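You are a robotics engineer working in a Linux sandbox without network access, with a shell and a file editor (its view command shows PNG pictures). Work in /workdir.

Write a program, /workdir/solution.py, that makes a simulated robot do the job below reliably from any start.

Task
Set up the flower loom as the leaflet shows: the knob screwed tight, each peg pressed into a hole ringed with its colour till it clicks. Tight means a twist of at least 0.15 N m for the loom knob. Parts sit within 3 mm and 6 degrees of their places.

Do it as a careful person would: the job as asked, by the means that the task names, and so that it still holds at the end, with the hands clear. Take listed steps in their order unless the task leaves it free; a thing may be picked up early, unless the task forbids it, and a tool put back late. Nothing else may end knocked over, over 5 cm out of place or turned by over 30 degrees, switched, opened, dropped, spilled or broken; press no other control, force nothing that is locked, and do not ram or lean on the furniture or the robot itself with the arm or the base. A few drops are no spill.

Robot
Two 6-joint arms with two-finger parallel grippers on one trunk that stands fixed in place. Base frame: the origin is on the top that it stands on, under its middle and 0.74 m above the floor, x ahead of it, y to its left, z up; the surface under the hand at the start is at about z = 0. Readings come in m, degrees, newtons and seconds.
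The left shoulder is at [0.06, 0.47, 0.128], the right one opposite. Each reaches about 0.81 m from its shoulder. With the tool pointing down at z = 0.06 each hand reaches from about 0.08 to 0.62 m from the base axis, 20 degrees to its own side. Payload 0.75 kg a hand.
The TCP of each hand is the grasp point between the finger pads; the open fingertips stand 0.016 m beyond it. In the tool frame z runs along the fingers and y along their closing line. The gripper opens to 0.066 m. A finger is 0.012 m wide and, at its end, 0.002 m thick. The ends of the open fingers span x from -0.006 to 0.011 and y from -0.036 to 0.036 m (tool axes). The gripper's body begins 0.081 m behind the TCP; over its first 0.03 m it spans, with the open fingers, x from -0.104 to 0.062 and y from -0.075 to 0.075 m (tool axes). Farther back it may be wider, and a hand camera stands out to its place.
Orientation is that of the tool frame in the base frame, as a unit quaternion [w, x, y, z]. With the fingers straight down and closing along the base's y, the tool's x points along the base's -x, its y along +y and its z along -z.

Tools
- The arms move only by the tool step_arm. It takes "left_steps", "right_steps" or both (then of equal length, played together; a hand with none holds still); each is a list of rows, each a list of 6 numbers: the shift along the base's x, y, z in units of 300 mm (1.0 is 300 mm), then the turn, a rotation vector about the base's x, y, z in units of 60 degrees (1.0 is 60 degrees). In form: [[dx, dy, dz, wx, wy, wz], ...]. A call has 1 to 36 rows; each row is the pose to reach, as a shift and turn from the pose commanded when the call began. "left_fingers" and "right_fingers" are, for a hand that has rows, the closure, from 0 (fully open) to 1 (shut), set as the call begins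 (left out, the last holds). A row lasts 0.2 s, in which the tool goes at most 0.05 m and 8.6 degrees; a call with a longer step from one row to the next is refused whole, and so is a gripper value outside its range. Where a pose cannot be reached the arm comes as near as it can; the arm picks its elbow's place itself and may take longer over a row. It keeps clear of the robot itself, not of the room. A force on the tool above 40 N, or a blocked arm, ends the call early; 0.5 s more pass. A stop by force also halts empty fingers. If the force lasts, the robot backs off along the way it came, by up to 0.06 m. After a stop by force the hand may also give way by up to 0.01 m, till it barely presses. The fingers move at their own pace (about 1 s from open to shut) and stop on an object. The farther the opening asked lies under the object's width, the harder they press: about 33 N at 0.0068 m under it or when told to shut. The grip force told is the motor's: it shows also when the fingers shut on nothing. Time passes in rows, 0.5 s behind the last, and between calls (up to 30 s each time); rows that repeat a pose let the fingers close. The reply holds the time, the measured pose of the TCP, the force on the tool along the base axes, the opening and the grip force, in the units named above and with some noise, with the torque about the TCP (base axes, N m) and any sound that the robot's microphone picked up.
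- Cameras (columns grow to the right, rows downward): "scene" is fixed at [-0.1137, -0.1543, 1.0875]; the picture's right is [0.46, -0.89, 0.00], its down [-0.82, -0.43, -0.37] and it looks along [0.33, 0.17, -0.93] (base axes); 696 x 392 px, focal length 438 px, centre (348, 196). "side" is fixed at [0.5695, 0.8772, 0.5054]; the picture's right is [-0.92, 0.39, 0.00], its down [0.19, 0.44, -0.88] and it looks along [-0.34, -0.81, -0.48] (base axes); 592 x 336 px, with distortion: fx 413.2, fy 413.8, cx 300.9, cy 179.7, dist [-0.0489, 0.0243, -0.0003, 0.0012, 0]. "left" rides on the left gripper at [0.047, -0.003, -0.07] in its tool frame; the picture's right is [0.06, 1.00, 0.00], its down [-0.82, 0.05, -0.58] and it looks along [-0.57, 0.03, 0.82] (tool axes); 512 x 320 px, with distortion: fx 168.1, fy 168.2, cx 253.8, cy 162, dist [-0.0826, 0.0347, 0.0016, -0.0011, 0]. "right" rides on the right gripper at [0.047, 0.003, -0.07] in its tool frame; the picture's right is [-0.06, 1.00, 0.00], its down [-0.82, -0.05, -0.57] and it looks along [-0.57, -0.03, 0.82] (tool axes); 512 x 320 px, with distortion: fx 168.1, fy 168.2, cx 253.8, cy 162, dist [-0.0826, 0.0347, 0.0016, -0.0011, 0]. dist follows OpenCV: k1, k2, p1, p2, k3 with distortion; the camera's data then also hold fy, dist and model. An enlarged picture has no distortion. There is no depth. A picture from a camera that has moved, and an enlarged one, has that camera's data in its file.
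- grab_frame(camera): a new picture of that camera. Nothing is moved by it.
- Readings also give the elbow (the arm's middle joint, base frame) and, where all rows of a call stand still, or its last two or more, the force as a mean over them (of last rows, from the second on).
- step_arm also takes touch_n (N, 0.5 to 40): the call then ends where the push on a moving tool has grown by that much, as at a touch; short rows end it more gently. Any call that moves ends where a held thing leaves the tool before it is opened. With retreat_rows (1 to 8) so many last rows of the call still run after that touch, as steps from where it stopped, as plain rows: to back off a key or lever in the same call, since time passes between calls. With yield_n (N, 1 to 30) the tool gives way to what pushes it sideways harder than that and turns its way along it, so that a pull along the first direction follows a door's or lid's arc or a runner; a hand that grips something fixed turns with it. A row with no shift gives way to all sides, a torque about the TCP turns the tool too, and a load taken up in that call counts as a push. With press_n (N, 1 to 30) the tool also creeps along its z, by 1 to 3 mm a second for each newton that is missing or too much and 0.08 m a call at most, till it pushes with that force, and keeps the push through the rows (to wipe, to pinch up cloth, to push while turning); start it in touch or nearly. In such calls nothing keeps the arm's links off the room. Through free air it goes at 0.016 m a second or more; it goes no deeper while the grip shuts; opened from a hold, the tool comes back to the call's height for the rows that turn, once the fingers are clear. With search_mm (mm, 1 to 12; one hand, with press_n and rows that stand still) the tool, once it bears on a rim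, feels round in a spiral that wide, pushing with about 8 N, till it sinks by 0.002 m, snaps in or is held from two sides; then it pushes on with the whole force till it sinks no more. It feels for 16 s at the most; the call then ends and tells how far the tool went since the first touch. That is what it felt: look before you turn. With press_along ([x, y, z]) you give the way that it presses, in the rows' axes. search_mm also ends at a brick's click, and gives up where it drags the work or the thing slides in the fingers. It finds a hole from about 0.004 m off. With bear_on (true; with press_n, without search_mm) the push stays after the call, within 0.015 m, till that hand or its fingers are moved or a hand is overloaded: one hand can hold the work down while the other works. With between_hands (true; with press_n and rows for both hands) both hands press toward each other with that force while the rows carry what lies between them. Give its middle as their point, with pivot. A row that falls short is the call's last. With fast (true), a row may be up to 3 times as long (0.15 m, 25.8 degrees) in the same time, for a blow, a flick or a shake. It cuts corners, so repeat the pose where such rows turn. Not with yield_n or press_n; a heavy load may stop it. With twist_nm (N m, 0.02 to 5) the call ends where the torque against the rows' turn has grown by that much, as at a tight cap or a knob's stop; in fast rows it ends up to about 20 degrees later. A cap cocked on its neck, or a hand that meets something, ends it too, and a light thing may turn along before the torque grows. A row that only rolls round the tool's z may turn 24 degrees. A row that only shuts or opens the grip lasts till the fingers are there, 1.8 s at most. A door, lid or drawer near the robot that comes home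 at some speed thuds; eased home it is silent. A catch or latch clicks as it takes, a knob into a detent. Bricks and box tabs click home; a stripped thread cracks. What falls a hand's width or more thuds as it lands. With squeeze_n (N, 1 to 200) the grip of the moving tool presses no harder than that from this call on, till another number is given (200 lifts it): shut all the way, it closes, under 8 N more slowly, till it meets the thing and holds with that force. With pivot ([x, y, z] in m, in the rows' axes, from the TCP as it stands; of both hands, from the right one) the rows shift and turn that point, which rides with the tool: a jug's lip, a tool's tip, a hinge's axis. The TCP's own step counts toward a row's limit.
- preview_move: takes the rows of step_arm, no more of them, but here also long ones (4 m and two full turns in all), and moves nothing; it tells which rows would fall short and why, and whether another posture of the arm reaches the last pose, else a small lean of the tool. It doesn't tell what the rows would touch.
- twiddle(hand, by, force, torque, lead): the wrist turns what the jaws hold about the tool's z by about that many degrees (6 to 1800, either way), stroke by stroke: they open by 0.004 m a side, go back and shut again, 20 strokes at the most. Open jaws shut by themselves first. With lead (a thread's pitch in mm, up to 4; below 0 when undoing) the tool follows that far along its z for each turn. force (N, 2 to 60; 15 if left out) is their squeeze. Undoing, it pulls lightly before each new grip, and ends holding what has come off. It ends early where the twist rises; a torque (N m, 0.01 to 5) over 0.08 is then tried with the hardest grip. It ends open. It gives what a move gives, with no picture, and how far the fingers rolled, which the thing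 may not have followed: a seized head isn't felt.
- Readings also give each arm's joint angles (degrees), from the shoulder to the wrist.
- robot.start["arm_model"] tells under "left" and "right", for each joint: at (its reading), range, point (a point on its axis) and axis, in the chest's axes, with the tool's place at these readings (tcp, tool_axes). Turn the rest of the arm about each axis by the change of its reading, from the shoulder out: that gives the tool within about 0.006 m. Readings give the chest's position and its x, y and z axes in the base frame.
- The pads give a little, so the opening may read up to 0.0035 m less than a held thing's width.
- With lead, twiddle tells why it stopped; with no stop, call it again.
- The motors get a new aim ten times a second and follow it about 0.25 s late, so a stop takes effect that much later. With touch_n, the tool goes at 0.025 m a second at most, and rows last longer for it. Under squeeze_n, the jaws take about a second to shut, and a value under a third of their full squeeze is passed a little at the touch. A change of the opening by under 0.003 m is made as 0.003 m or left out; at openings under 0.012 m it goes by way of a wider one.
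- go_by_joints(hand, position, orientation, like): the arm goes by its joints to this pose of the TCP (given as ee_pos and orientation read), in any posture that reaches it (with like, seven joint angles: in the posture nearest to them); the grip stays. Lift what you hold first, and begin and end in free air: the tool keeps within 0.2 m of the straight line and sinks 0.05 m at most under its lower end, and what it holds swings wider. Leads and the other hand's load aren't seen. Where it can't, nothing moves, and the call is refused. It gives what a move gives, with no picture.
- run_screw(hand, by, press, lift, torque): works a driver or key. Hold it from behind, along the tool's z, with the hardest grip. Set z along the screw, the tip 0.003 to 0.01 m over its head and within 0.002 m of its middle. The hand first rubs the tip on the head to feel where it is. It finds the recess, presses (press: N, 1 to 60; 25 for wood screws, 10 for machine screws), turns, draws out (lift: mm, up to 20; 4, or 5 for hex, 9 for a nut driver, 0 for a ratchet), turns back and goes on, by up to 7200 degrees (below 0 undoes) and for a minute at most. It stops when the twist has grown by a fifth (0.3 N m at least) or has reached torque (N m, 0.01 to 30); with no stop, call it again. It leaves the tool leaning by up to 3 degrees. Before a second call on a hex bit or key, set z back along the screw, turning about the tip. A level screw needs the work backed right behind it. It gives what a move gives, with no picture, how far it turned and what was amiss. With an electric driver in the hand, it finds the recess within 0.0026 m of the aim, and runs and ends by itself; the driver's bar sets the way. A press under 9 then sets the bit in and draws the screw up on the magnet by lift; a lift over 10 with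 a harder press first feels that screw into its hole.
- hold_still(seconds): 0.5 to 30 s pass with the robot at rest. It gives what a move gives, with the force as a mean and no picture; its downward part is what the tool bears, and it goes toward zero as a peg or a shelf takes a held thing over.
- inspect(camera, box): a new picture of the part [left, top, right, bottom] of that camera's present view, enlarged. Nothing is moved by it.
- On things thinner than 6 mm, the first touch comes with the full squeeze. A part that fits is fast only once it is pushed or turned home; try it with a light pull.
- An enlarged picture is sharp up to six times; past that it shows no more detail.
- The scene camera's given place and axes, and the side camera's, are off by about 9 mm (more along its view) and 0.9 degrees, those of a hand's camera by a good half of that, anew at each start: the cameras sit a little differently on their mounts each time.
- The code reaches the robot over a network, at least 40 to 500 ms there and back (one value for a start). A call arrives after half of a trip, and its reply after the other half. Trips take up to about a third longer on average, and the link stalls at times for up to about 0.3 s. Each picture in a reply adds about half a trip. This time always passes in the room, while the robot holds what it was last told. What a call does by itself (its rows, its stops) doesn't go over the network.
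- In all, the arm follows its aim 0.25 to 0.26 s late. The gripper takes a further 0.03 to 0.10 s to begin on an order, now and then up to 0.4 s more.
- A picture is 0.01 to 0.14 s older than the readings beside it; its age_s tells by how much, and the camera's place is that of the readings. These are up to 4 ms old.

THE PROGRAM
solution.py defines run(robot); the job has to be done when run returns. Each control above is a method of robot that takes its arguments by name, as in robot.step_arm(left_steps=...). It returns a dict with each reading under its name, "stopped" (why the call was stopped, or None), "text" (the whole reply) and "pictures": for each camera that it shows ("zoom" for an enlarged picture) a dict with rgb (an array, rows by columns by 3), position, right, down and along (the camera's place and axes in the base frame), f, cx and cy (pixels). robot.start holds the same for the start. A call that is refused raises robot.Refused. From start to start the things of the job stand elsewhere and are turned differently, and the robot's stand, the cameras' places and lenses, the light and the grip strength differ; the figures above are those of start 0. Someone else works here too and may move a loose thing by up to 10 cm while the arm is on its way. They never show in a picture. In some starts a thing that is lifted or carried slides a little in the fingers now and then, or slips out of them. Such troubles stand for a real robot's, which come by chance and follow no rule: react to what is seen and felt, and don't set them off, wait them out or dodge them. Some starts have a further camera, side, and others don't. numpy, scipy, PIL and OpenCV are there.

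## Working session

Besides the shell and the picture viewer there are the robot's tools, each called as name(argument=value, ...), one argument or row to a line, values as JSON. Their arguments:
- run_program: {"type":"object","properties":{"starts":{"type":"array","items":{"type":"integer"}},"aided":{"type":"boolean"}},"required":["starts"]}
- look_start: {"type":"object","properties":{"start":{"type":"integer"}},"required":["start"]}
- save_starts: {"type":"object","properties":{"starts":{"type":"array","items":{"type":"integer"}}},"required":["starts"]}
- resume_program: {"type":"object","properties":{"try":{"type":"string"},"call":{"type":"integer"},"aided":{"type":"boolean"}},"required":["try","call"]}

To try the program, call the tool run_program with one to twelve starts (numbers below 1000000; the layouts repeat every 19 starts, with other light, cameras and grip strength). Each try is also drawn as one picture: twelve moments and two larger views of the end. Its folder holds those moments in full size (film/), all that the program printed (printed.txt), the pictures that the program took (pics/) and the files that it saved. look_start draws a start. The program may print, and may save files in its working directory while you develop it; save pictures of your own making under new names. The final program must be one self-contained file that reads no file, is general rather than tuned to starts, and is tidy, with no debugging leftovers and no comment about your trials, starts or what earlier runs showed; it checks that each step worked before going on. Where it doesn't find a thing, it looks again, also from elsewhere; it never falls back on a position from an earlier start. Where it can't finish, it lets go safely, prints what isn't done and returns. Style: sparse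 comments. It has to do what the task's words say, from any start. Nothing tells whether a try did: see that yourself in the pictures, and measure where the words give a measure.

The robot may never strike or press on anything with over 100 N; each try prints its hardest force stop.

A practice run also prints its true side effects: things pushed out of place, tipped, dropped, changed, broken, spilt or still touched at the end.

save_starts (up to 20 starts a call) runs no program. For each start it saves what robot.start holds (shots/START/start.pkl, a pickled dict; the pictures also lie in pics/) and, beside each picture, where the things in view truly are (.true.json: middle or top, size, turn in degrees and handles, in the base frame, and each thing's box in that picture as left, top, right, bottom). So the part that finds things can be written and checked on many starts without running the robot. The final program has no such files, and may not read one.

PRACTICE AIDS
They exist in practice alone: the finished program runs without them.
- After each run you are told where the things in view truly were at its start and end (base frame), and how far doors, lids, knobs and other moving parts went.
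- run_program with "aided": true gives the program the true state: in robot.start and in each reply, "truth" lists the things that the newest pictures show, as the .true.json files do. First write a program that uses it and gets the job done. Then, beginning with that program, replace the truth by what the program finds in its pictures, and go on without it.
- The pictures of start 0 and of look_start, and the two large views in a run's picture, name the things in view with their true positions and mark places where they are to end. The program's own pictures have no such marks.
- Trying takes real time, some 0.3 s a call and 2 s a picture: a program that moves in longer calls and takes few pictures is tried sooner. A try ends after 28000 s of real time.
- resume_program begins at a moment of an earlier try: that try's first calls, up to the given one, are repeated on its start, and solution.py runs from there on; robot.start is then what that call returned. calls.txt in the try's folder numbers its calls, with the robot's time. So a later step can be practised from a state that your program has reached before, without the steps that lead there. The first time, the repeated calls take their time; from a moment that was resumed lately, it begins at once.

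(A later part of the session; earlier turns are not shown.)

View /workdir/runs/002_start0/film.png

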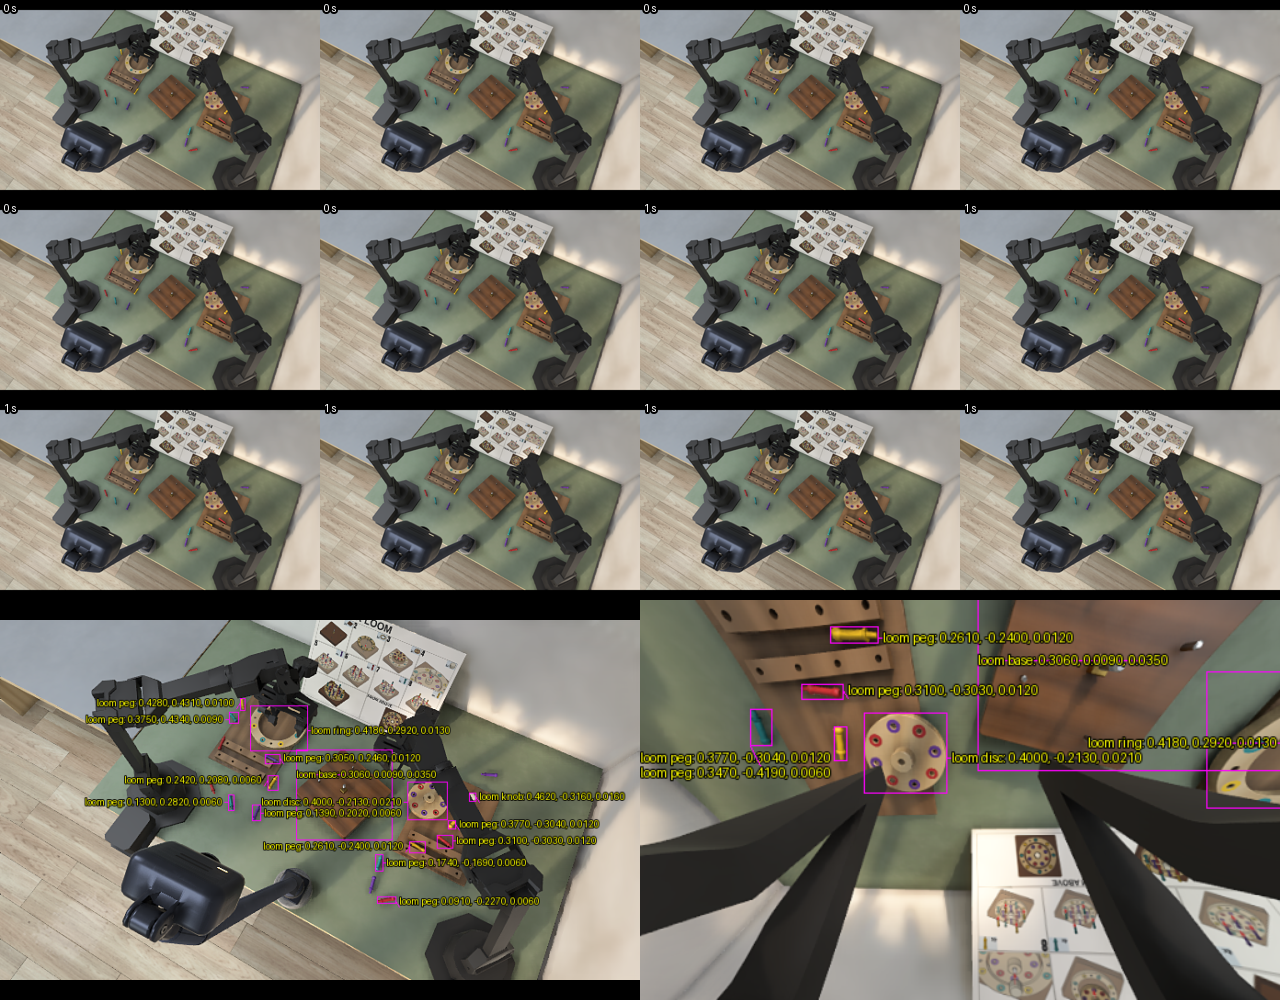

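```bash
cd /workdir; cat > mont.py <<'EOF'
import sys
from PIL import Image, ImageDraw
def mont(files, out, cols=2, scale=1.0, labels=None):
    ims=[Image.open(f).convert('RGB') for f in files]
    w=int(max(i.width for i in ims)*scale); h=int(max(i.height for i in ims)*scale)
    rows=(len(ims)+cols-1)//cols
    M=Image.new('RGB',(w*cols,h*rows))
    for k,i in enumerate(ims):
        i=i.resize((int(i.width*scale),int(i.height*scale)),Image.LANCZOS)
        ImageDraw.Draw(i).text((3,3),labels[k] if labels else files[k][-28:],fill=(255,255,0))
        M.paste(i,((k%cols)*w,(k//cols)*h))
    M.save(out)
if __name__=='__main__':
    mont(sys.argv[4:],sys.argv[1],int(sys.argv[2]),float(sys.argv[3]))
EOF
mkdir -p v
python3 mont.py v/a.png 2 1 shots/{1,2,3,4,5,6}/pics/000_scene.png
python3 mont.py v/b.png 2 1 shots/{7,8,9,10,11,12}/pics/000_scene.png
python3 mont.py v/c.png 2 1 shots/{13,14,15,16,17,18}/pics/000_scene.png
python3 - <<'EOF'
import json,glob,pickle
for s in range(19):
    T={}
    for f in glob.glob(f'shots/{s}/pics/*.true.json'):
        for t in json.load(open(f))['things']:
            T[(t['name'],tuple(t['centre']))]=t
    st=pickle.load(open(f'shots/{s}/start.pkl','rb'))
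    print(s, list(st['pictures']), st['pictures']['scene']['position'], st['pictures']['scene']['f'],st['chest position'], st['arm_model']['left']['point'][1], st['arm_model']['right']['point'][1])
    for k,t in sorted(T.items()):
        if t['name']!='loom peg': print('   ',t['name'],t['centre'],t['size'],t['yaw'],t['tilt'])
    print('    pegs',[(t['centre'],t['tilt']) for k,t in sorted(T.items()) if t['name']=='loom peg'], set(tuple(t['size']) for k,t in T.items() if t['name']=='loom peg'))
EOF
```

```text
0 ['scene', 'right', 'left', 'side'] [-0.1137 -0.1543  1.0875] 437.8 [-0.0, 0.0, 0.1281] [0.06, 0.47, 0.0] [0.06, -0.47, 0.0]
    loom base [0.306, 0.009, 0.035] [0.196, 0.196, 0.07] -107.0 0
    loom disc [0.4, -0.213, 0.021] [0.112, 0.112, 0.03] -15.0 0
    loom knob [0.462, -0.316, 0.016] [0.028, 0.028, 0.02] 44.0 0
    loom ring [0.418, 0.292, 0.013] [0.176, 0.176, 0.014] 171.0 0
    pegs [([0.091, -0.227, 0.006], 90), ([0.13, 0.282, 0.006], 90), ([0.139, 0.202, 0.006], 90), ([0.174, -0.169, 0.006], 90), ([0.242, 0.208, 0.006], 90), ([0.261, -0.24, 0.012], 90), ([0.305, 0.246, 0.012], 90), ([0.31, -0.303, 0.012], 90), ([0.347, -0.419, 0.006], 90), ([0.375, 0.434, 0.009], 78), ([0.377, -0.304, 0.012], 90), ([0.428, 0.431, 0.01], 101)] {(0.012, 0.012, 0.048)}
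1 ['scene', 'right', 'left', 'side'] [-0.0336 -0.0098  1.1625] 427.2 [0.0001, -0.0002, 0.128] [0.06, 0.47, 0.0] [0.06, -0.47, 0.0]
    loom base [0.293, -0.001, 0.035] [0.196, 0.196, 0.07] 27.0 0
    loom disc [0.421, -0.233, 0.021] [0.112, 0.112, 0.03] -147.0 0
    loom knob [0.24, -0.405, 0.013] [0.028, 0.028, 0.02] -12.0 19
    loom ring [0.413, 0.32, 0.013] [0.176, 0.176, 0.014] -90.0 0
    pegs [([0.087, 0.202, 0.006], 90), ([0.147, -0.26, 0.006], 90), ([0.199, -0.29, 0.006], 90), ([0.202, 0.239, 0.006], 90), ([0.24, 0.392, 0.032], 0), ([0.255, -0.194, 0.012], 90), ([0.258, 0.35, 0.03], 0), ([0.285, 0.207, 0.01], 101), ([0.297, 0.433, 0.009], 77), ([0.325, -0.176, 0.008], 78), ([0.491, -0.355, 0.012], 90), ([0.5, -0.398, 0.01], 101)] {(0.012, 0.012, 0.048)}
2 ['scene', 'right', 'left', 'side'] [ 0.0356 -0.0217  1.1531] 447.1 [-0.0001, -0.0001, 0.128] [0.06, 0.47, 0.0] [0.06, -0.47, 0.0]
    loom base [0.314, -0.023, 0.035] [0.196, 0.196, 0.07] 109.0 0
    loom disc [0.448, -0.255, 0.021] [0.112, 0.112, 0.03] 125.0 0
    loom knob [0.337, -0.34, 0.016] [0.028, 0.028, 0.02] 47.0 0
    loom ring [0.413, 0.27, 0.013] [0.176, 0.176, 0.014] -90.0 0
    pegs [([0.119, 0.16, 0.006], 90), ([0.141, -0.305, 0.006], 90), ([0.197, -0.293, 0.006], 90), ([0.211, 0.257, 0.006], 90), ([0.224, -0.439, 0.011], 86), ([0.249, 0.213, 0.024], 86), ([0.261, 0.254, 0.012], 90), ([0.351, -0.4, 0.012], 90), ([0.419, 0.41, 0.006], 90), ([0.429, -0.452, 0.01], 101), ([0.466, 0.157, 0.006], 90), ([0.486, -0.422, 0.012], 90)] {(0.012, 0.012, 0.048)}
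3 ['scene', 'right', 'left', 'side'] [ 0.0551 -0.2393  1.4794] 538.5 [0.0001, 0.0001, 0.1279] [0.06, 0.47, 0.0] [0.06, -0.47, 0.0]
    loom base [0.213, -0.037, 0.035] [0.196, 0.196, 0.07] -7.0 0
    loom disc [0.411, -0.275, 0.021] [0.112, 0.112, 0.03] 177.0 0
    loom knob [0.296, -0.227, 0.014] [0.028, 0.028, 0.02] 179.0 21
    loom ring [0.456, 0.326, 0.013] [0.176, 0.176, 0.014] 128.0 0
    pegs [([0.045, -0.162, 0.006], 90), ([0.069, -0.239, 0.006], 90), ([0.079, 0.187, 0.006], 90), ([0.124, 0.202, 0.006], 90), ([0.164, 0.377, 0.006], 90), ([0.242, 0.215, 0.032], 0), ([0.246, 0.376, 0.012], 90), ([0.264, -0.469, 0.006], 90), ([0.269, 0.213, 0.012], 90), ([0.396, -0.447, 0.01], 85), ([0.415, -0.407, 0.012], 90), ([0.465, -0.41, 0.01], 101)] {(0.012, 0.012, 0.048)}
4 ['scene', 'right', 'left', 'side'] [-0.2445 -0.0534  1.0775] 447.9 [-0.0001, 0.0001, 0.1278] [0.06, 0.47, 0.0] [0.06, -0.47, 0.0]
    loom base [0.321, -0.025, 0.035] [0.196, 0.196, 0.07] -85.0 0
    loom disc [0.358, -0.229, 0.021] [0.112, 0.112, 0.03] -4.0 6
    loom knob [0.303, -0.452, 0.014] [0.028, 0.028, 0.02] 152.0 22
    loom ring [0.366, 0.355, 0.013] [0.176, 0.176, 0.014] 68.0 0
    pegs [([0.005, -0.302, 0.006], 90), ([0.01, 0.249, 0.006], 90), ([0.129, -0.219, 0.006], 90), ([0.158, 0.28, 0.008], 94), ([0.191, -0.191, 0.006], 90), ([0.215, 0.296, 0.012], 90), ([0.237, -0.457, 0.008], 78), ([0.251, 0.195, 0.01], 101), ([0.263, -0.419, 0.012], 90), ([0.298, 0.215, 0.012], 90), ([0.304, -0.372, 0.012], 90), ([0.35, 0.215, 0.012], 90)] {(0.012, 0.012, 0.048)}
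5 ['scene', 'right', 'left', 'side'] [-0.07   -0.1984  1.4483] 538.5 [-0.0001, -0.0, 0.128] [0.06, 0.47, 0.0] [0.06, -0.47, 0.0]
    loom base [0.341, -0.008, 0.035] [0.196, 0.196, 0.07] 62.0 0
    loom disc [0.375, -0.25, 0.021] [0.112, 0.112, 0.03] 97.0 0
    loom knob [0.416, -0.401, 0.014] [0.028, 0.028, 0.02] -75.0 25
    loom ring [0.41, 0.351, 0.013] [0.176, 0.176, 0.014] -2.0 0
    pegs [([0.092, -0.283, 0.006], 90), ([0.115, 0.351, 0.006], 90), ([0.155, -0.195, 0.006], 90), ([0.159, 0.239, 0.006], 90), ([0.242, -0.183, 0.01], 101), ([0.249, 0.279, 0.024], 86), ([0.267, -0.217, 0.012], 90), ([0.267, 0.396, 0.012], 90), ([0.27, 0.207, 0.006], 90), ([0.291, 0.415, 0.012], 90), ([0.303, -0.348, 0.012], 90), ([0.479, -0.262, 0.012], 90)] {(0.012, 0.012, 0.048)}
6 ['scene', 'right', 'left', 'side'] [-0.0748 -0.2709  1.4285] 525.4 [-0.0001, 0.0001, 0.128] [0.06, 0.47, 0.0] [0.06, -0.47, 0.0]
    loom base [0.241, -0.004, 0.035] [0.196, 0.196, 0.07] 172.0 0
    loom disc [0.445, -0.204, 0.021] [0.112, 0.112, 0.03] 22.0 0
    loom knob [0.463, -0.34, 0.016] [0.028, 0.028, 0.02] -114.0 0
    loom ring [0.449, 0.403, 0.013] [0.176, 0.176, 0.014] 119.0 0
    pegs [([0.105, -0.231, 0.006], 90), ([0.117, 0.24, 0.006], 90), ([0.173, -0.207, 0.006], 90), ([0.209, 0.392, 0.006], 90), ([0.224, 0.145, 0.006], 90), ([0.312, 0.283, 0.012], 90), ([0.328, -0.349, 0.012], 90), ([0.342, -0.292, 0.012], 90), ([0.364, 0.247, 0.012], 90), ([0.378, 0.21, 0.01], 101), ([0.39, -0.3, 0.012], 90), ([0.393, -0.356, 0.012], 90)] {(0.012, 0.012, 0.048)}
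7 ['scene', 'right', 'left', 'side'] [ 0.2956 -0.1163  1.5174] 509.9 [-0.0001, 0.0, 0.128] [0.06, 0.47, 0.0] [0.06, -0.47, 0.0]
    loom base [0.37, 0.012, 0.035] [0.196, 0.196, 0.07] 36.0 0
    loom disc [0.462, -0.309, 0.021] [0.112, 0.112, 0.03] -70.0 0
    loom knob [0.331, -0.421, 0.013] [0.028, 0.028, 0.02] -146.0 16
    loom ring [0.458, 0.348, 0.013] [0.176, 0.176, 0.014] -84.0 0
    pegs [([0.065, 0.219, 0.006], 90), ([0.146, -0.269, 0.006], 90), ([0.165, 0.214, 0.006], 90), ([0.226, -0.201, 0.01], 101), ([0.248, 0.224, 0.012], 90), ([0.266, 0.384, 0.03], 0), ([0.281, 0.22, 0.012], 90), ([0.314, -0.245, 0.012], 90), ([0.345, -0.262, 0.012], 90), ([0.43, -0.418, 0.008], 79), ([0.458, 0.203, 0.008], 78), ([0.518, -0.408, 0.008], 78)] {(0.012, 0.012, 0.048)}
8 ['scene', 'right', 'left', 'side'] [-0.1175 -0.0481  1.1721] 466.5 [0.0, -0.0001, 0.1281] [0.06, 0.47, 0.0] [0.06, -0.47, 0.0]
    loom base [0.389, -0.062, 0.035] [0.196, 0.196, 0.07] 10.0 0
    loom disc [0.429, -0.314, 0.021] [0.112, 0.112, 0.03] 77.0 0
    loom knob [0.359, -0.48, 0.016] [0.028, 0.028, 0.02] 153.0 0
    loom ring [0.424, 0.315, 0.013] [0.176, 0.176, 0.014] 23.0 0
    pegs [([0.11, -0.28, 0.006], 90), ([0.116, 0.124, 0.006], 90), ([0.168, 0.147, 0.006], 90), ([0.174, -0.27, 0.006], 90), ([0.215, -0.444, 0.006], 90), ([0.235, 0.335, 0.008], 78), ([0.317, 0.164, 0.012], 90), ([0.321, -0.349, 0.012], 90), ([0.358, 0.178, 0.012], 90), ([0.401, -0.449, 0.012], 90), ([0.457, 0.11, 0.01], 101), ([0.5, -0.499, 0.006], 90)] {(0.012, 0.012, 0.048)}
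9 ['scene', 'right', 'left', 'side'] [-0.0273  0.0844  1.1464] 413.9 [0.0, 0.0, 0.1282] [0.06, 0.47, 0.0] [0.06, -0.47, 0.0]
    loom base [0.327, 0.021, 0.035] [0.196, 0.196, 0.07] -128.0 0
    loom disc [0.509, -0.27, 0.021] [0.112, 0.112, 0.03] 96.0 0
    loom knob [0.312, -0.386, 0.016] [0.028, 0.028, 0.02] 150.0 0
    loom ring [0.504, 0.338, 0.013] [0.176, 0.176, 0.014] 172.0 0
    pegs [([0.088, -0.229, 0.006], 90), ([0.124, -0.321, 0.006], 90), ([0.147, 0.365, 0.006], 90), ([0.152, 0.277, 0.006], 90), ([0.209, -0.374, 0.008], 78), ([0.246, 0.222, 0.012], 90), ([0.265, 0.373, 0.012], 90), ([0.312, 0.386, 0.012], 90), ([0.335, -0.23, 0.012], 90), ([0.349, 0.241, 0.012], 90), ([0.416, -0.249, 0.012], 90), ([0.504, -0.394, 0.011], 104)] {(0.012, 0.012, 0.048)}
10 ['scene', 'right', 'left', 'side'] [-0.234  -0.0213  1.3959] 538.5 [-0.0001, -0.0001, 0.128] [0.06, 0.47, 0.0] [0.06, -0.47, 0.0]
    loom base [0.351, -0.011, 0.035] [0.196, 0.196, 0.07] -28.0 0
    loom disc [0.403, -0.249, 0.021] [0.112, 0.112, 0.03] 97.0 0
    loom knob [0.455, -0.387, 0.016] [0.028, 0.028, 0.02] 9.0 0
    loom ring [0.498, 0.354, 0.013] [0.176, 0.176, 0.014] -147.0 0
    pegs [([0.063, -0.243, 0.006], 90), ([0.096, 0.219, 0.006], 90), ([0.144, 0.23, 0.006], 90), ([0.184, -0.254, 0.006], 90), ([0.215, 0.38, 0.006], 90), ([0.229, -0.462, 0.006], 90), ([0.308, -0.31, 0.012], 90), ([0.316, 0.216, 0.012], 90), ([0.341, 0.361, 0.012], 90), ([0.346, -0.373, 0.012], 90), ([0.357, 0.326, 0.012], 90), ([0.49, -0.342, 0.012], 90)] {(0.012, 0.012, 0.048)}
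11 ['scene', 'right', 'left', 'side'] [-0.1341  0.0659  1.4199] 538.5 [-0.0001, -0.0002, 0.1279] [0.06, 0.47, 0.0] [0.06, -0.47, 0.0]
    loom base [0.341, 0.027, 0.035] [0.196, 0.196, 0.07] 58.0 0
    loom disc [0.407, -0.198, 0.021] [0.112, 0.112, 0.03] 25.0 0
    loom knob [0.448, -0.365, 0.016] [0.028, 0.028, 0.02] -109.0 0
    loom ring [0.488, 0.385, 0.012] [0.176, 0.176, 0.014] -12.0 3
    pegs [([0.109, -0.181, 0.006], 90), ([0.143, -0.308, 0.006], 90), ([0.149, -0.373, 0.006], 90), ([0.178, 0.304, 0.006], 90), ([0.194, 0.418, 0.006], 90), ([0.224, -0.417, 0.006], 90), ([0.236, 0.203, 0.01], 101), ([0.263, 0.265, 0.012], 90), ([0.277, -0.39, 0.012], 90), ([0.284, 0.296, 0.032], 0), ([0.312, -0.202, 0.012], 90), ([0.323, 0.492, 0.006], 90)] {(0.012, 0.012, 0.048)}
12 ['scene', 'right', 'left', 'side'] [-0.0514 -0.0701  1.1712] 401.2 [-0.0, -0.0001, 0.128] [0.06, 0.47, 0.0] [0.06, -0.47, 0.0]
    loom base [0.237, -0.048, 0.035] [0.196, 0.196, 0.07] -80.0 0
    loom disc [0.39, -0.268, 0.021] [0.112, 0.112, 0.03] 106.0 0
    loom knob [0.333, -0.401, 0.016] [0.028, 0.028, 0.02] 158.0 0
    loom ring [0.363, 0.27, 0.013] [0.176, 0.176, 0.014] -90.0 0
    pegs [([0.038, 0.182, 0.006], 90), ([0.081, -0.282, 0.006], 90), ([0.127, -0.33, 0.006], 90), ([0.161, 0.241, 0.006], 90), ([0.188, 0.386, 0.008], 78), ([0.211, 0.238, 0.012], 90), ([0.218, -0.385, 0.012], 90), ([0.255, 0.254, 0.012], 90), ([0.289, -0.356, 0.012], 90), ([0.299, -0.238, 0.008], 78), ([0.363, 0.394, 0.006], 90), ([0.474, -0.444, 0.008], 78)] {(0.012, 0.012, 0.048)}
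13 ['scene', 'right', 'left', 'side'] [-0.0765 -0.1046  1.4768] 507.0 [0.0001, -0.0, 0.1281] [0.06, 0.47, 0.0] [0.06, -0.47, 0.0]
    loom base [0.337, 0.032, 0.035] [0.196, 0.196, 0.07] -73.0 0
    loom disc [0.404, -0.179, 0.021] [0.112, 0.112, 0.03] 108.0 0
    loom knob [0.437, -0.294, 0.016] [0.028, 0.028, 0.02] -18.0 0
    loom ring [0.418, 0.324, 0.013] [0.176, 0.176, 0.014] -90.0 0
    pegs [([0.06, -0.185, 0.006], 90), ([0.117, 0.24, 0.006], 90), ([0.123, -0.181, 0.006], 90), ([0.184, 0.308, 0.006], 90), ([0.202, 0.365, 0.006], 90), ([0.299, 0.206, 0.008], 78), ([0.311, 0.373, 0.012], 90), ([0.321, -0.382, 0.011], 103), ([0.323, -0.288, 0.012], 90), ([0.33, -0.339, 0.012], 90), ([0.352, -0.387, 0.01], 101), ([0.429, 0.44, 0.008], 78)] {(0.012, 0.012, 0.048)}
14 ['scene', 'right', 'left', 'side'] [-0.0286  0.256   1.0377] 406.9 [0.0001, 0.0, 0.1279] [0.06, 0.47, 0.0] [0.06, -0.47, 0.0]
    loom base [0.293, -0.04, 0.035] [0.196, 0.196, 0.07] -23.0 0
    loom disc [0.403, -0.292, 0.021] [0.112, 0.112, 0.03] 179.0 0
    loom knob [0.323, -0.426, 0.016] [0.028, 0.028, 0.02] 0.0 0
    loom ring [0.361, 0.265, 0.013] [0.176, 0.176, 0.014] -88.0 0
    pegs [([0.088, -0.214, 0.006], 90), ([0.124, -0.268, 0.006], 90), ([0.141, 0.242, 0.006], 90), ([0.15, 0.154, 0.006], 90), ([0.236, 0.165, 0.012], 90), ([0.253, 0.31, 0.012], 90), ([0.269, -0.275, 0.012], 90), ([0.271, 0.372, 0.01], 101), ([0.276, -0.441, 0.012], 90), ([0.283, -0.326, 0.012], 90), ([0.32, -0.281, 0.012], 90), ([0.35, 0.384, 0.006], 90)] {(0.012, 0.012, 0.048)}
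15 ['scene', 'right', 'left', 'side'] [ 0.0249 -0.1542  1.1238] 382.3 [-0.0001, -0.0, 0.1279] [0.06, 0.47, 0.0] [0.06, -0.47, 0.0]
    loom base [0.396, 0.019, 0.035] [0.196, 0.196, 0.07] 111.0 0
    loom disc [0.384, -0.256, 0.021] [0.112, 0.112, 0.03] -54.0 0
    loom knob [0.322, -0.377, 0.016] [0.028, 0.028, 0.02] -77.0 0
    loom ring [0.465, 0.356, 0.013] [0.176, 0.176, 0.014] 17.0 0
    pegs [([0.058, -0.178, 0.006], 90), ([0.1, -0.227, 0.006], 90), ([0.133, 0.199, 0.006], 90), ([0.216, -0.396, 0.01], 101), ([0.23, 0.203, 0.006], 90), ([0.24, 0.434, 0.009], 78), ([0.262, 0.281, 0.012], 90), ([0.284, 0.248, 0.032], 0), ([0.286, -0.173, 0.008], 78), ([0.352, 0.209, 0.01], 101), ([0.464, -0.365, 0.012], 90), ([0.524, -0.197, 0.006], 90)] {(0.012, 0.012, 0.048)}
16 ['scene', 'right', 'left', 'side'] [-0.1783  0.0106  1.0726] 429.6 [0.0, -0.0002, 0.1281] [0.06, 0.47, 0.0] [0.06, -0.47, 0.0]
    loom base [0.219, -0.01, 0.035] [0.196, 0.196, 0.07] -115.0 0
    loom disc [0.381, -0.302, 0.021] [0.112, 0.112, 0.03] -90.0 0
    loom knob [0.258, -0.25, 0.016] [0.028, 0.028, 0.02] 31.0 0
    loom ring [0.376, 0.256, 0.013] [0.176, 0.176, 0.014] -87.0 0
    pegs [([0.043, 0.207, 0.006], 90), ([0.054, -0.28, 0.006], 90), ([0.158, -0.372, 0.007], 94), ([0.158, 0.352, 0.008], 78), ([0.164, 0.19, 0.006], 90), ([0.193, -0.456, 0.008], 78), ([0.212, 0.296, 0.012], 90), ([0.221, 0.167, 0.011], 105), ([0.268, -0.295, 0.012], 90), ([0.287, 0.383, 0.008], 78), ([0.294, -0.306, 0.012], 90), ([0.336, -0.448, 0.01], 84)] {(0.012, 0.012, 0.048)}
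17 ['scene', 'right', 'left', 'side'] [ 0.1334 -0.035   1.1091] 343.1 [-0.0001, -0.0001, 0.1281] [0.06, 0.47, 0.0] [0.06, -0.47, 0.0]
    loom base [0.269, 0.017, 0.035] [0.196, 0.196, 0.07] 54.0 0
    loom disc [0.438, -0.226, 0.021] [0.112, 0.112, 0.03] -179.0 0
    loom knob [0.31, -0.258, 0.016] [0.028, 0.028, 0.02] 86.0 0
    loom ring [0.43, 0.318, 0.013] [0.176, 0.176, 0.014] -92.0 0
    pegs [([0.175, -0.191, 0.006], 90), ([0.203, -0.347, 0.006], 90), ([0.204, -0.25, 0.006], 90), ([0.204, 0.344, 0.006], 90), ([0.209, 0.238, 0.006], 90), ([0.218, 0.432, 0.006], 90), ([0.25, 0.425, 0.012], 89), ([0.266, 0.278, 0.012], 90), ([0.282, 0.212, 0.01], 101), ([0.311, -0.388, 0.012], 90), ([0.341, -0.199, 0.012], 90), ([0.371, -0.335, 0.012], 90)] {(0.012, 0.012, 0.048)}
18 ['scene', 'right', 'left', 'side'] [ 0.2946 -0.2057  1.4903] 483.3 [0.0, -0.0002, 0.128] [0.06, 0.47, 0.0] [0.06, -0.47, 0.0]
    loom base [0.344, -0.053, 0.035] [0.196, 0.196, 0.07] 12.0 0
    loom disc [0.436, -0.315, 0.021] [0.112, 0.112, 0.03] -116.0 0
    loom knob [0.44, -0.44, 0.016] [0.028, 0.028, 0.02] -88.0 0
    loom ring [0.493, 0.26, 0.013] [0.176, 0.176, 0.014] 12.0 0
    pegs [([0.092, -0.262, 0.006], 90), ([0.124, 0.11, 0.006], 90), ([0.124, 0.272, 0.006], 90), ([0.177, -0.342, 0.006], 90), ([0.296, 0.151, 0.032], 0), ([0.305, -0.27, 0.011], 86), ([0.317, 0.274, 0.012], 90), ([0.326, -0.343, 0.012], 90), ([0.338, -0.287, 0.012], 90), ([0.342, 0.215, 0.012], 90), ([0.357, 0.125, 0.012], 90), ([0.525, -0.426, 0.01], 101)] {(0.012, 0.012, 0.048)}
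```

View /workdir/v/a.png

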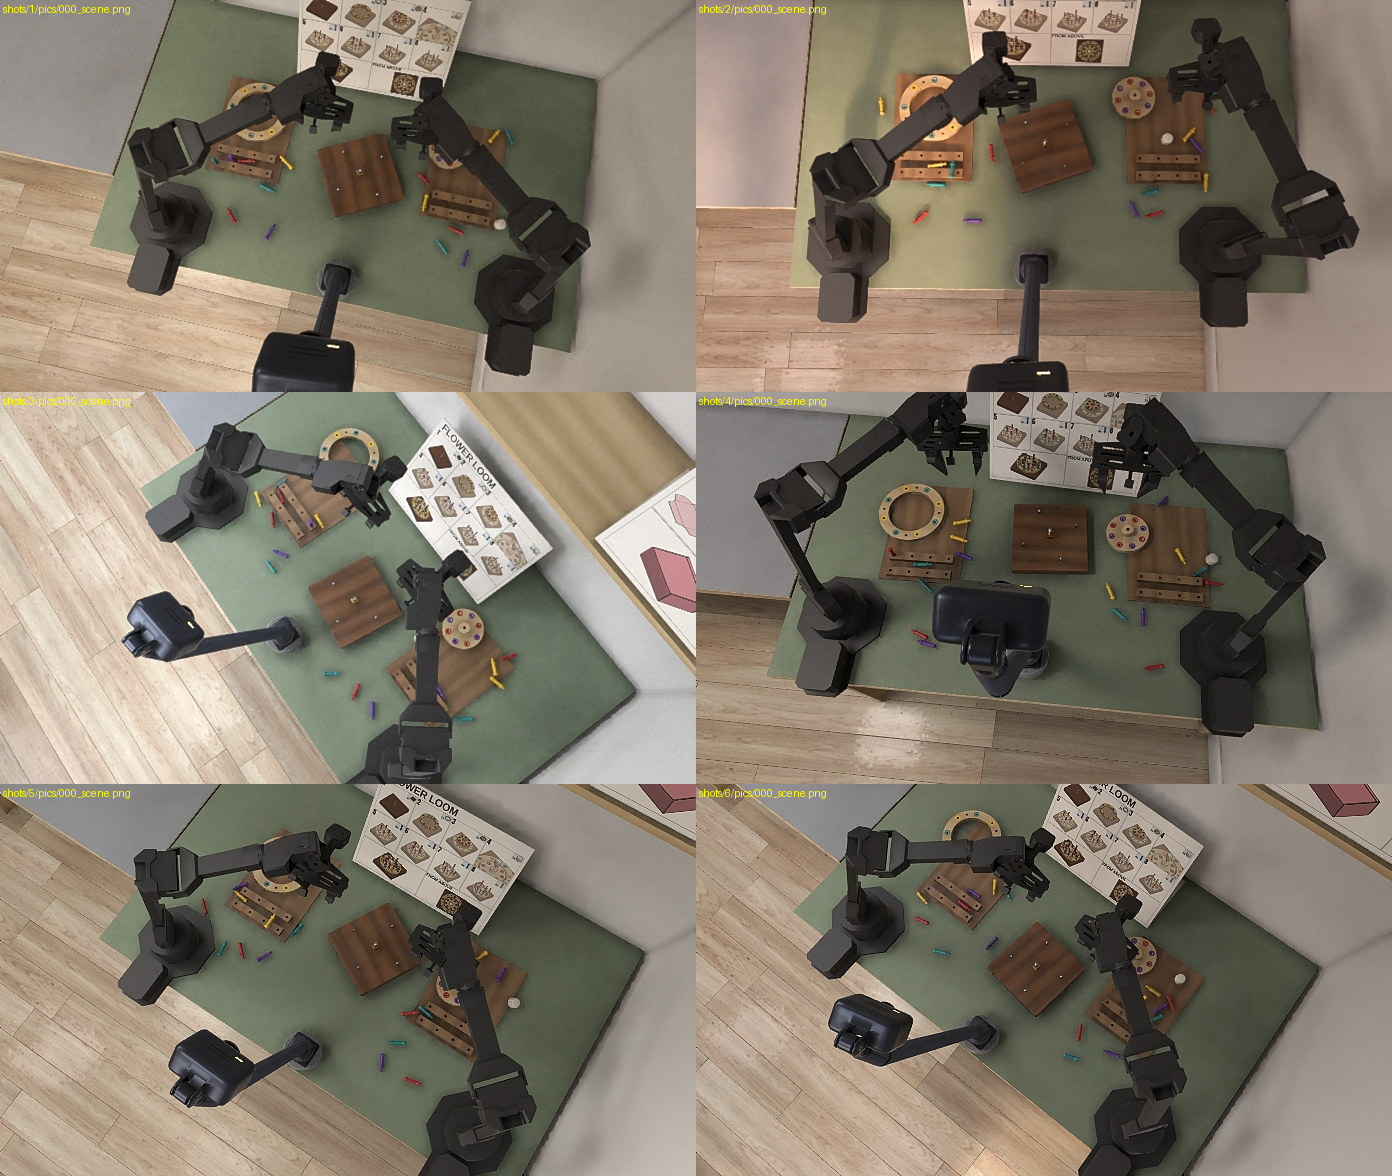

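View /workdir/v/b.png

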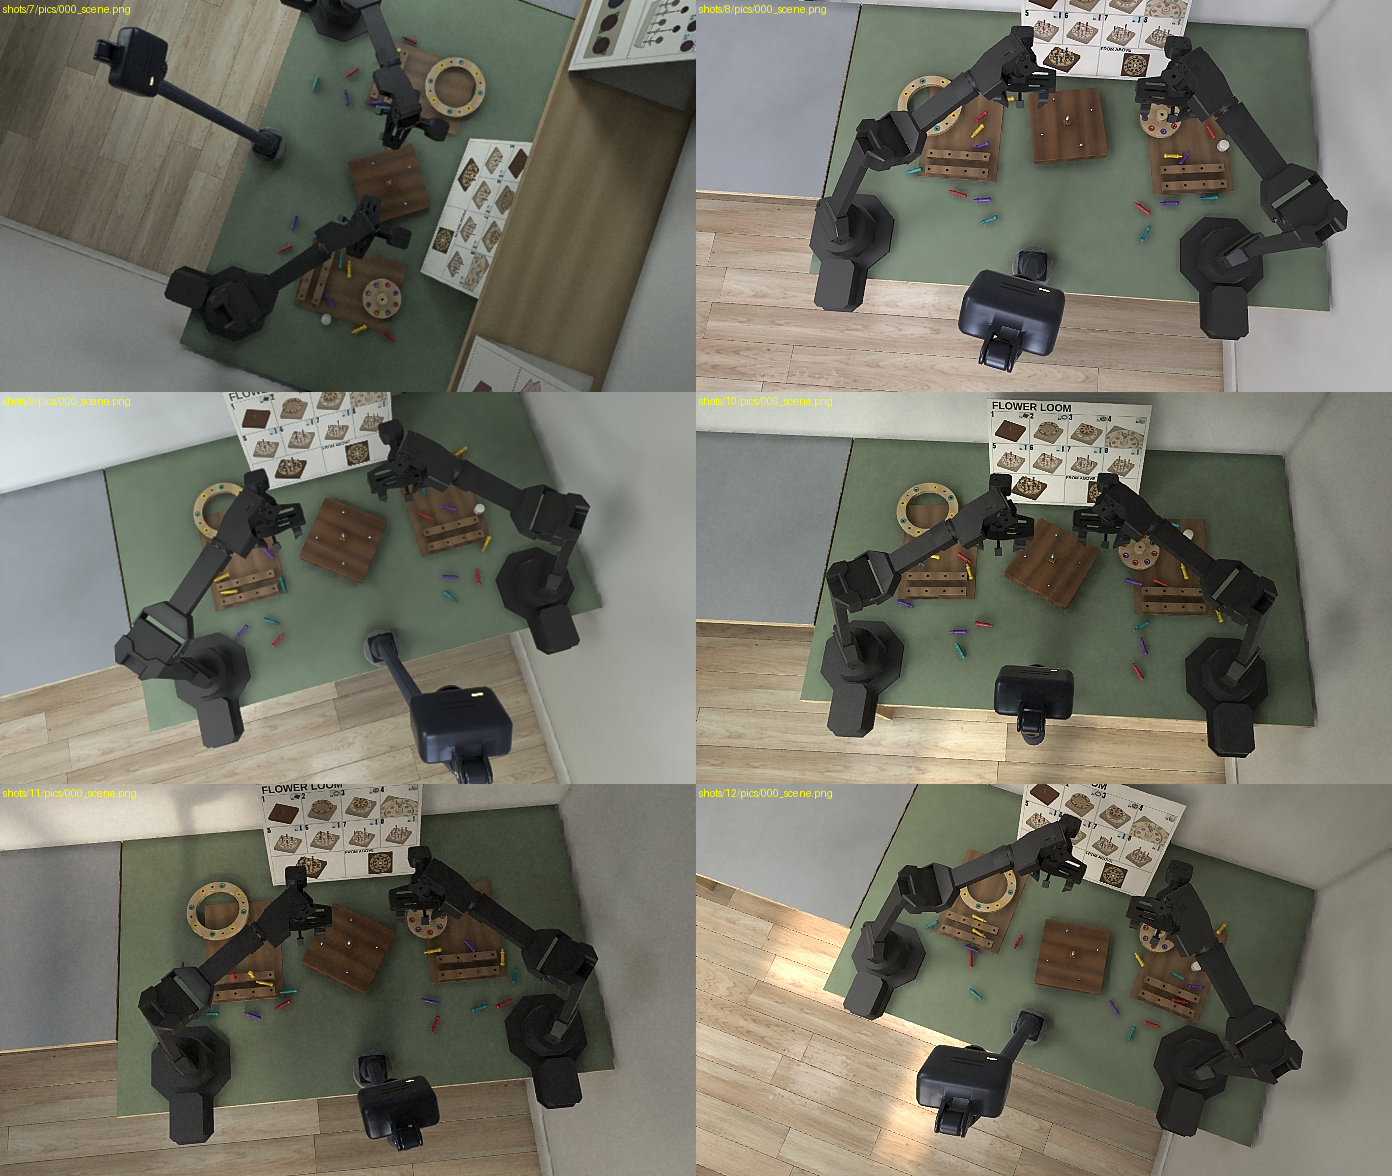

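View /workdir/v/c.png

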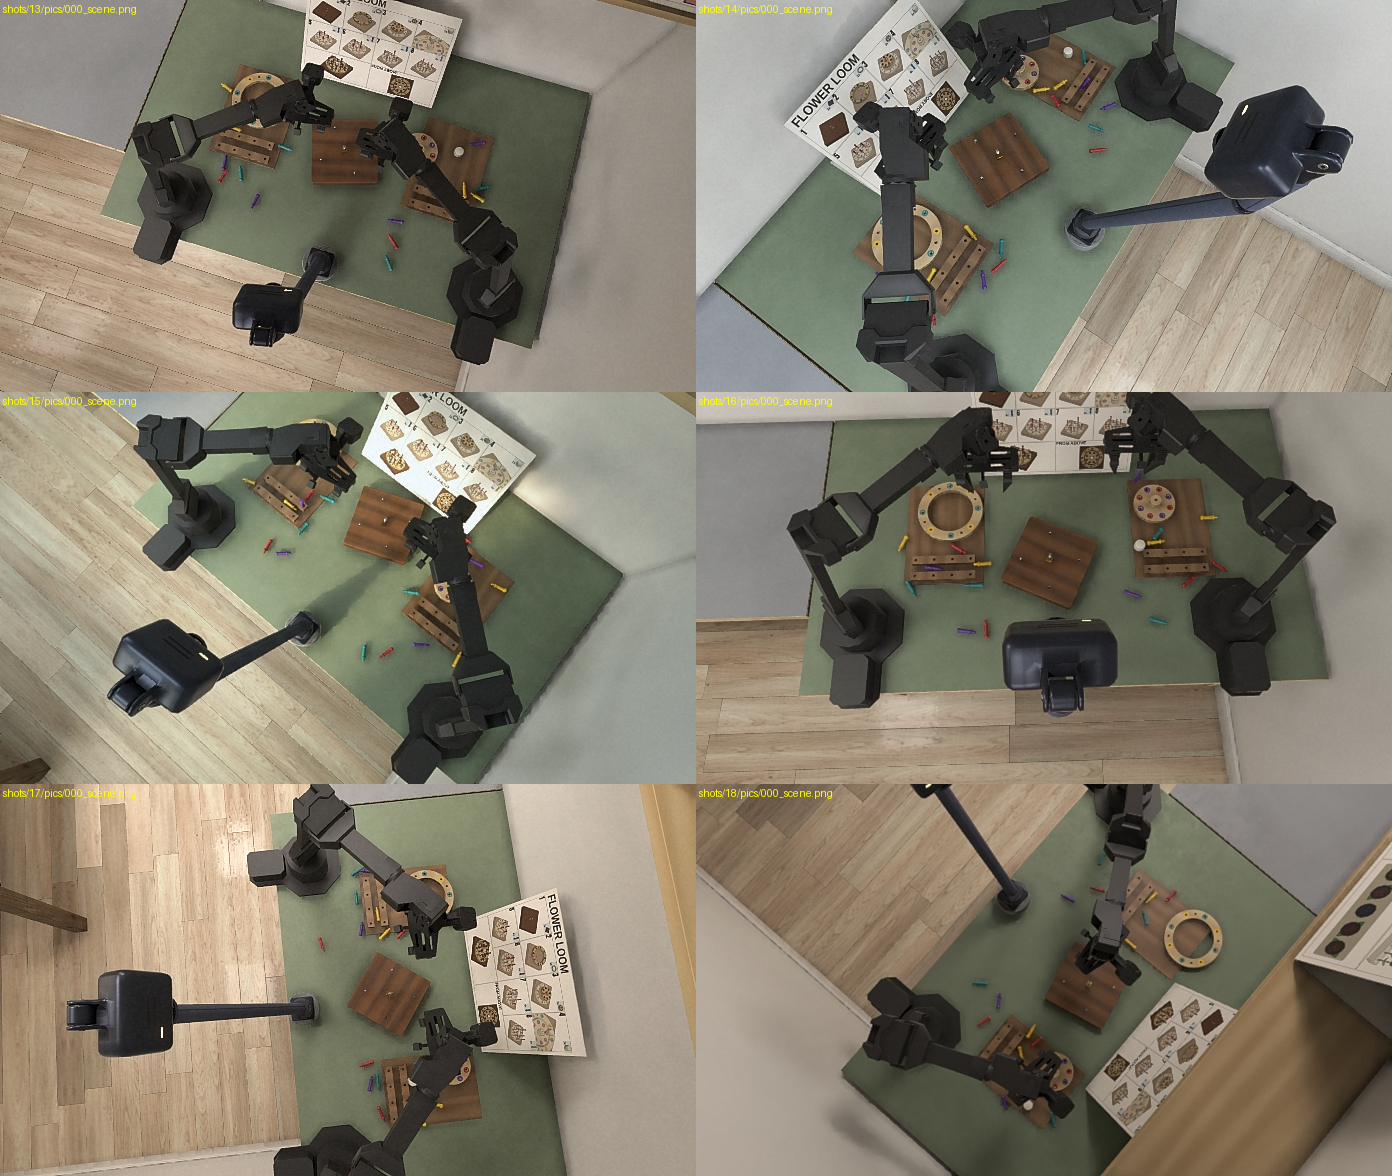

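```bash
cd /workdir; pip list 2>/dev/null | head -30; cat > solution.py <<'EOF'
import numpy as np, time
from scipy.spatial.transform import Rotation as Rot
def R_of(q): return Rot.from_quat([q[1],q[2],q[3],q[0]]).as_matrix()
DOWN=np.diag([-1.,1,-1])
def run(robot):
    s=robot.start
    cmd={h:[np.array(s[h+'_ee_pos']),R_of(s[h+'_orientation'])] for h in('left','right')}
    def move(h,p,R,hold=0,v=0.03,**kw):
        p0,R0=cmd[h]; p=np.array(p,float)
        w=Rot.from_matrix(R@R0.T).as_rotvec(degrees=True); d=p-p0
        n=int(max(1,np.ceil(np.linalg.norm(d)/v),np.ceil(np.linalg.norm(w)/8)))
        rows=[list(d*k/n/.3)+list(w*k/n/60) for k in range(1,n+1)]
        rows+= [rows[-1]]*hold
        t=time.time()
        r=robot.step_arm(**{h+'_steps':rows},**kw)
        cmd[h]=[p,R]
        e=np.array(r[h+'_ee_pos'])-p
        ew=Rot.from_matrix(R_of(r[h+'_orientation'])@R.T).as_rotvec(degrees=True)
        print(h,'t',r['t'],'real %.1f'%(time.time()-t),'d',np.round(d*1e3,1),'err',np.round(e*1e3,1),np.round(ew,2),'F',r[h+'_ft_force'],list(r.get('pictures',{})),r['stopped'])
        return r
    def pic(c,box=None):
        t=time.time()
        r=robot.inspect(camera=c,box=box) if box else robot.grab_frame(camera=c)
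        print('pic',c,box,'%.1f'%(time.time()-t),{k:{a:(b if a!='rgb' else b.shape) for a,b in p.items() if a in('f','cx','cy','rgb')} for k,p in r['pictures'].items()})
        return r
    r=move('left',[0.33,0.0,0.16],DOWN) if False else None
    r=move('right',[0.36,-0.21,0.08],DOWN); print(r['text'])
    r=pic('right'); print(r['text'])
    pic('right',[130,30,390,200])
    for d in [(1,0,0),(1,0,0),(1,0,0),(1,0,0),(-1,0,0),(-1,0,0),(-1,0,0),(-1,0,0),(0,1,0),(0,1,0),(0,1,0),(0,1,0),(0,-1,0),(0,-1,0),(0,-1,0),(0,-1,0),(0,0,1),(0,0,1),(0,0,1),(0,0,1),(0,0,-1),(0,0,-1),(0,0,-1),(0,0,-1),(0,0,0),(0,0,0)]:
        move('right',cmd['right'][0]+np.array(d)*.002,DOWN)
    move('right',[0.36,-0.21,0.08],DOWN,hold=6,right_fingers=1.0)
    pic('right'); pic('right',[200,110,310,180])
    move('left',[0.39,0.29,0.15],DOWN)
    pic('left');pic('left',[130,30,390,200])
    move('left',[0.30,0.01,0.15],DOWN)
    pic('left',[130,30,390,200])
    pic('side')
    move('left',[0.29,0.21,0.06],DOWN)
    pic('left');pic('left',[190,20,320,100])
    pic('side',[230,80,430,260])
EOF
```

```text
(no output)
```

run_program(
  starts=[0],
)

```text
start 0: the program ran to its end; ended at 32 s after 42 calls; force stops 0; side effects: none; picture: runs/003_start0/film.png
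truly, at the start (base frame, m): loom base middle [0.306, 0.009, 0.035], turned -107.0 degrees; loom ring middle [0.418, 0.292, 0.013], turned 171.0 degrees; loom disc middle [0.4, -0.213, 0.021], turned -15.0 degrees; loom knob middle [0.462, -0.316, 0.016], turned 44.0 degrees; loom peg middle [0.174, -0.169, 0.006], turned 8.0 degrees; loom peg middle [0.428, 0.431, 0.01], turned -56.0 degrees; loom peg middle [0.13, 0.282, 0.006], turned -138.0 degrees; loom peg middle [0.377, -0.304, 0.012], turned -106.0 degrees; loom peg middle [0.375, 0.434, 0.009], turned 58.0 degrees; loom peg middle [0.261, -0.24, 0.012], turned -6.0 degrees; loom peg middle [0.347, -0.419, 0.006], turned 77.0 degrees; loom peg middle [0.242, 0.208, 0.006], turned -2.0 degrees; loom peg middle [0.139, 0.202, 0.006], turned 10.0 degrees; loom peg middle [0.31, -0.303, 0.012], turned -13.0 degrees; loom peg middle [0.305, 0.246, 0.012], turned -180.0 degrees; loom peg middle [0.091, -0.227, 0.006], turned 129.0 degrees
truly, at the end (base frame, m): loom base middle [0.306, 0.009, 0.035], turned -107.0 degrees; loom ring middle [0.418, 0.292, 0.013], turned 171.0 degrees; loom disc middle [0.4, -0.213, 0.021], turned -15.0 degrees; loom knob middle [0.462, -0.316, 0.016], turned 44.0 degrees; loom peg middle [0.174, -0.169, 0.006], turned 8.0 degrees; loom peg middle [0.428, 0.431, 0.01], turned -56.0 degrees; loom peg middle [0.13, 0.282, 0.006], turned -138.0 degrees; loom peg middle [0.377, -0.304, 0.012], turned -106.0 degrees; loom peg middle [0.375, 0.434, 0.009], turned 58.0 degrees; loom peg middle [0.261, -0.24, 0.012], turned -6.0 degrees; loom peg middle [0.347, -0.419, 0.006], turned 77.0 degrees; loom peg middle [0.242, 0.208, 0.006], turned -2.0 degrees; loom peg middle [0.139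, 0.202, 0.006], turned 10.0 degrees; loom peg middle [0.31, -0.303, 0.012], turned -13.0 degrees; loom peg middle [0.305, 0.246, 0.012], turned -180.0 degrees; loom peg middle [0.091, -0.227, 0.006], turned 129.0 degrees
] err [-1.6  0.6  3.1] [ 0.34 -0.11  0.  ] F [2.3, 2.8, 1.7] [] None
right t 14.1 real 0.4 d [ 0. -2.  0.] err [-1.7  0.5  1.9] [0.23 0.11 0.  ] F [5.9, 6.1, 0.7] [] None
right t 14.9 real 0.4 d [0. 0. 2.] err [-2.   0.1 -0.2] [0.11 0.23 0.  ] F [6.1, 6.1, -1.7] [] None
right t 15.6 real 0.4 d [0. 0. 2.] err [-2.9 -0.8 -2.3] [-0.11  0.46  0.  ] F [2.5, 1.9, -4.9] [] None
right t 16.4 real 0.4 d [0. 0. 2.] err [-3.7 -1.1 -3.6] [-0.23  0.57  0.  ] F [0.2, 1.1, -4.9] [] None
right t 17.1 real 0.7 d [0. 0. 2.] err [-3.5 -2.  -5.6] [-0.34  0.69  0.  ] F [2.8, 2.9, -5.4] [] None
right t 17.9 real 0.4 d [ 0.  0. -2.] err [-3.4 -2.  -3.4] [-0.34  0.69  0.  ] F [3.8, 3.9, -2.7] [] None
right t 18.6 real 0.4 d [ 0.  0. -2.] err [-2.5 -1.1 -1.6] [0.   0.34 0.  ] F [4.2, 3.8, -0.9] [] None
right t 19.4 real 0.4 d [ 0.  0. -2.] err [-1.6 -0.7  0.6] [0.23 0.23 0.  ] F [5.3, 6.2, 0.9] [] None
right t 20.2 real 0.4 d [ 0.  0. -2.] err [-1.5 -0.6  2.1] [0.23 0.11 0.  ] F [2.1, 2.4, 1.4] [] None
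right t 20.9 real 0.4 d [0. 0. 0.] err [-1.5 -0.6  2.1] [0.23 0.11 0.  ] F [1.9, 3.1, 1.9] [] None
right t 21.7 real 0.4 d [0. 0. 0.] err [-1.5 -0.5  1.8] [0.34 0.11 0.  ] F [4.9, 3.0, 1.5] [] None
right t 24.4 real 1.4 d [0. 0. 0.] err [-1.7 -0.7  1.6] [0.34 0.11 0.11] F [2.3, 3.2, 2.4] [] None
pic right None 0.5 {'right': {'f': 168.1, 'cx': 253.8, 'cy': 162.0, 'rgb': (320, 512, 3)}}
pic right [200, 110, 310, 180] 0.5 {'zoom': {'f': 756.2, 'cx': 250.0, 'cy': 238.3, 'rgb': (320, 512, 3)}}
left t 26.4 real 1.0 d [ 80.8 120.3 -98.9] err [-0.6 -1.6  7.6] [-0.46 -0.34  0.34] F [1.0, -0.6, 4.8] [] None
pic left None 0.5 {'left': {'f': 168.1, 'cx': 253.8, 'cy': 162.0, 'rgb': (320, 512, 3)}}
pic left [130, 30, 390, 200] 0.4 {'zoom': {'f': 300.3, 'cx': 243.5, 'cy': 249.3, 'rgb': (320, 512, 3)}}
left t 29.1 real 1.4 d [ -90. -280.    0.] err [-1.8  1.3 -3.3] [ 0.    0.   -0.11] F [-6.5, 13.0, -3.5] [] None
pic left [130, 30, 390, 200] 0.7 {'zoom': {'f': 300.3, 'cx': 243.5, 'cy': 249.3, 'rgb': (320, 512, 3)}}
pic side None 0.5 {'side': {'f': 413.2, 'cx': 300.9, 'cy': 179.7, 'rgb': (336, 592, 3)}}
left t 31.4 real 1.1 d [-10. 200. -90.] err [-2.1  1.8 -2.8] [0.46 0.23 0.23] F [6.9, -7.7, -2.1] [] None
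pic left None 0.5 {'left': {'f': 168.1, 'cx': 253.8, 'cy': 162.0, 'rgb': (320, 512, 3)}}
pic left [190, 20, 320, 100] 0.4 {'zoom': {'f': 617.5, 'cx': 250.3, 'cy': 550.4, 'rgb': (320, 512, 3)}}
pic side [230, 80, 430, 260] 0.5 {'zoom': {'f': 764.9, 'cx': 241.7, 'cy': 185.2, 'rgb': (335, 592, 3)}}
```

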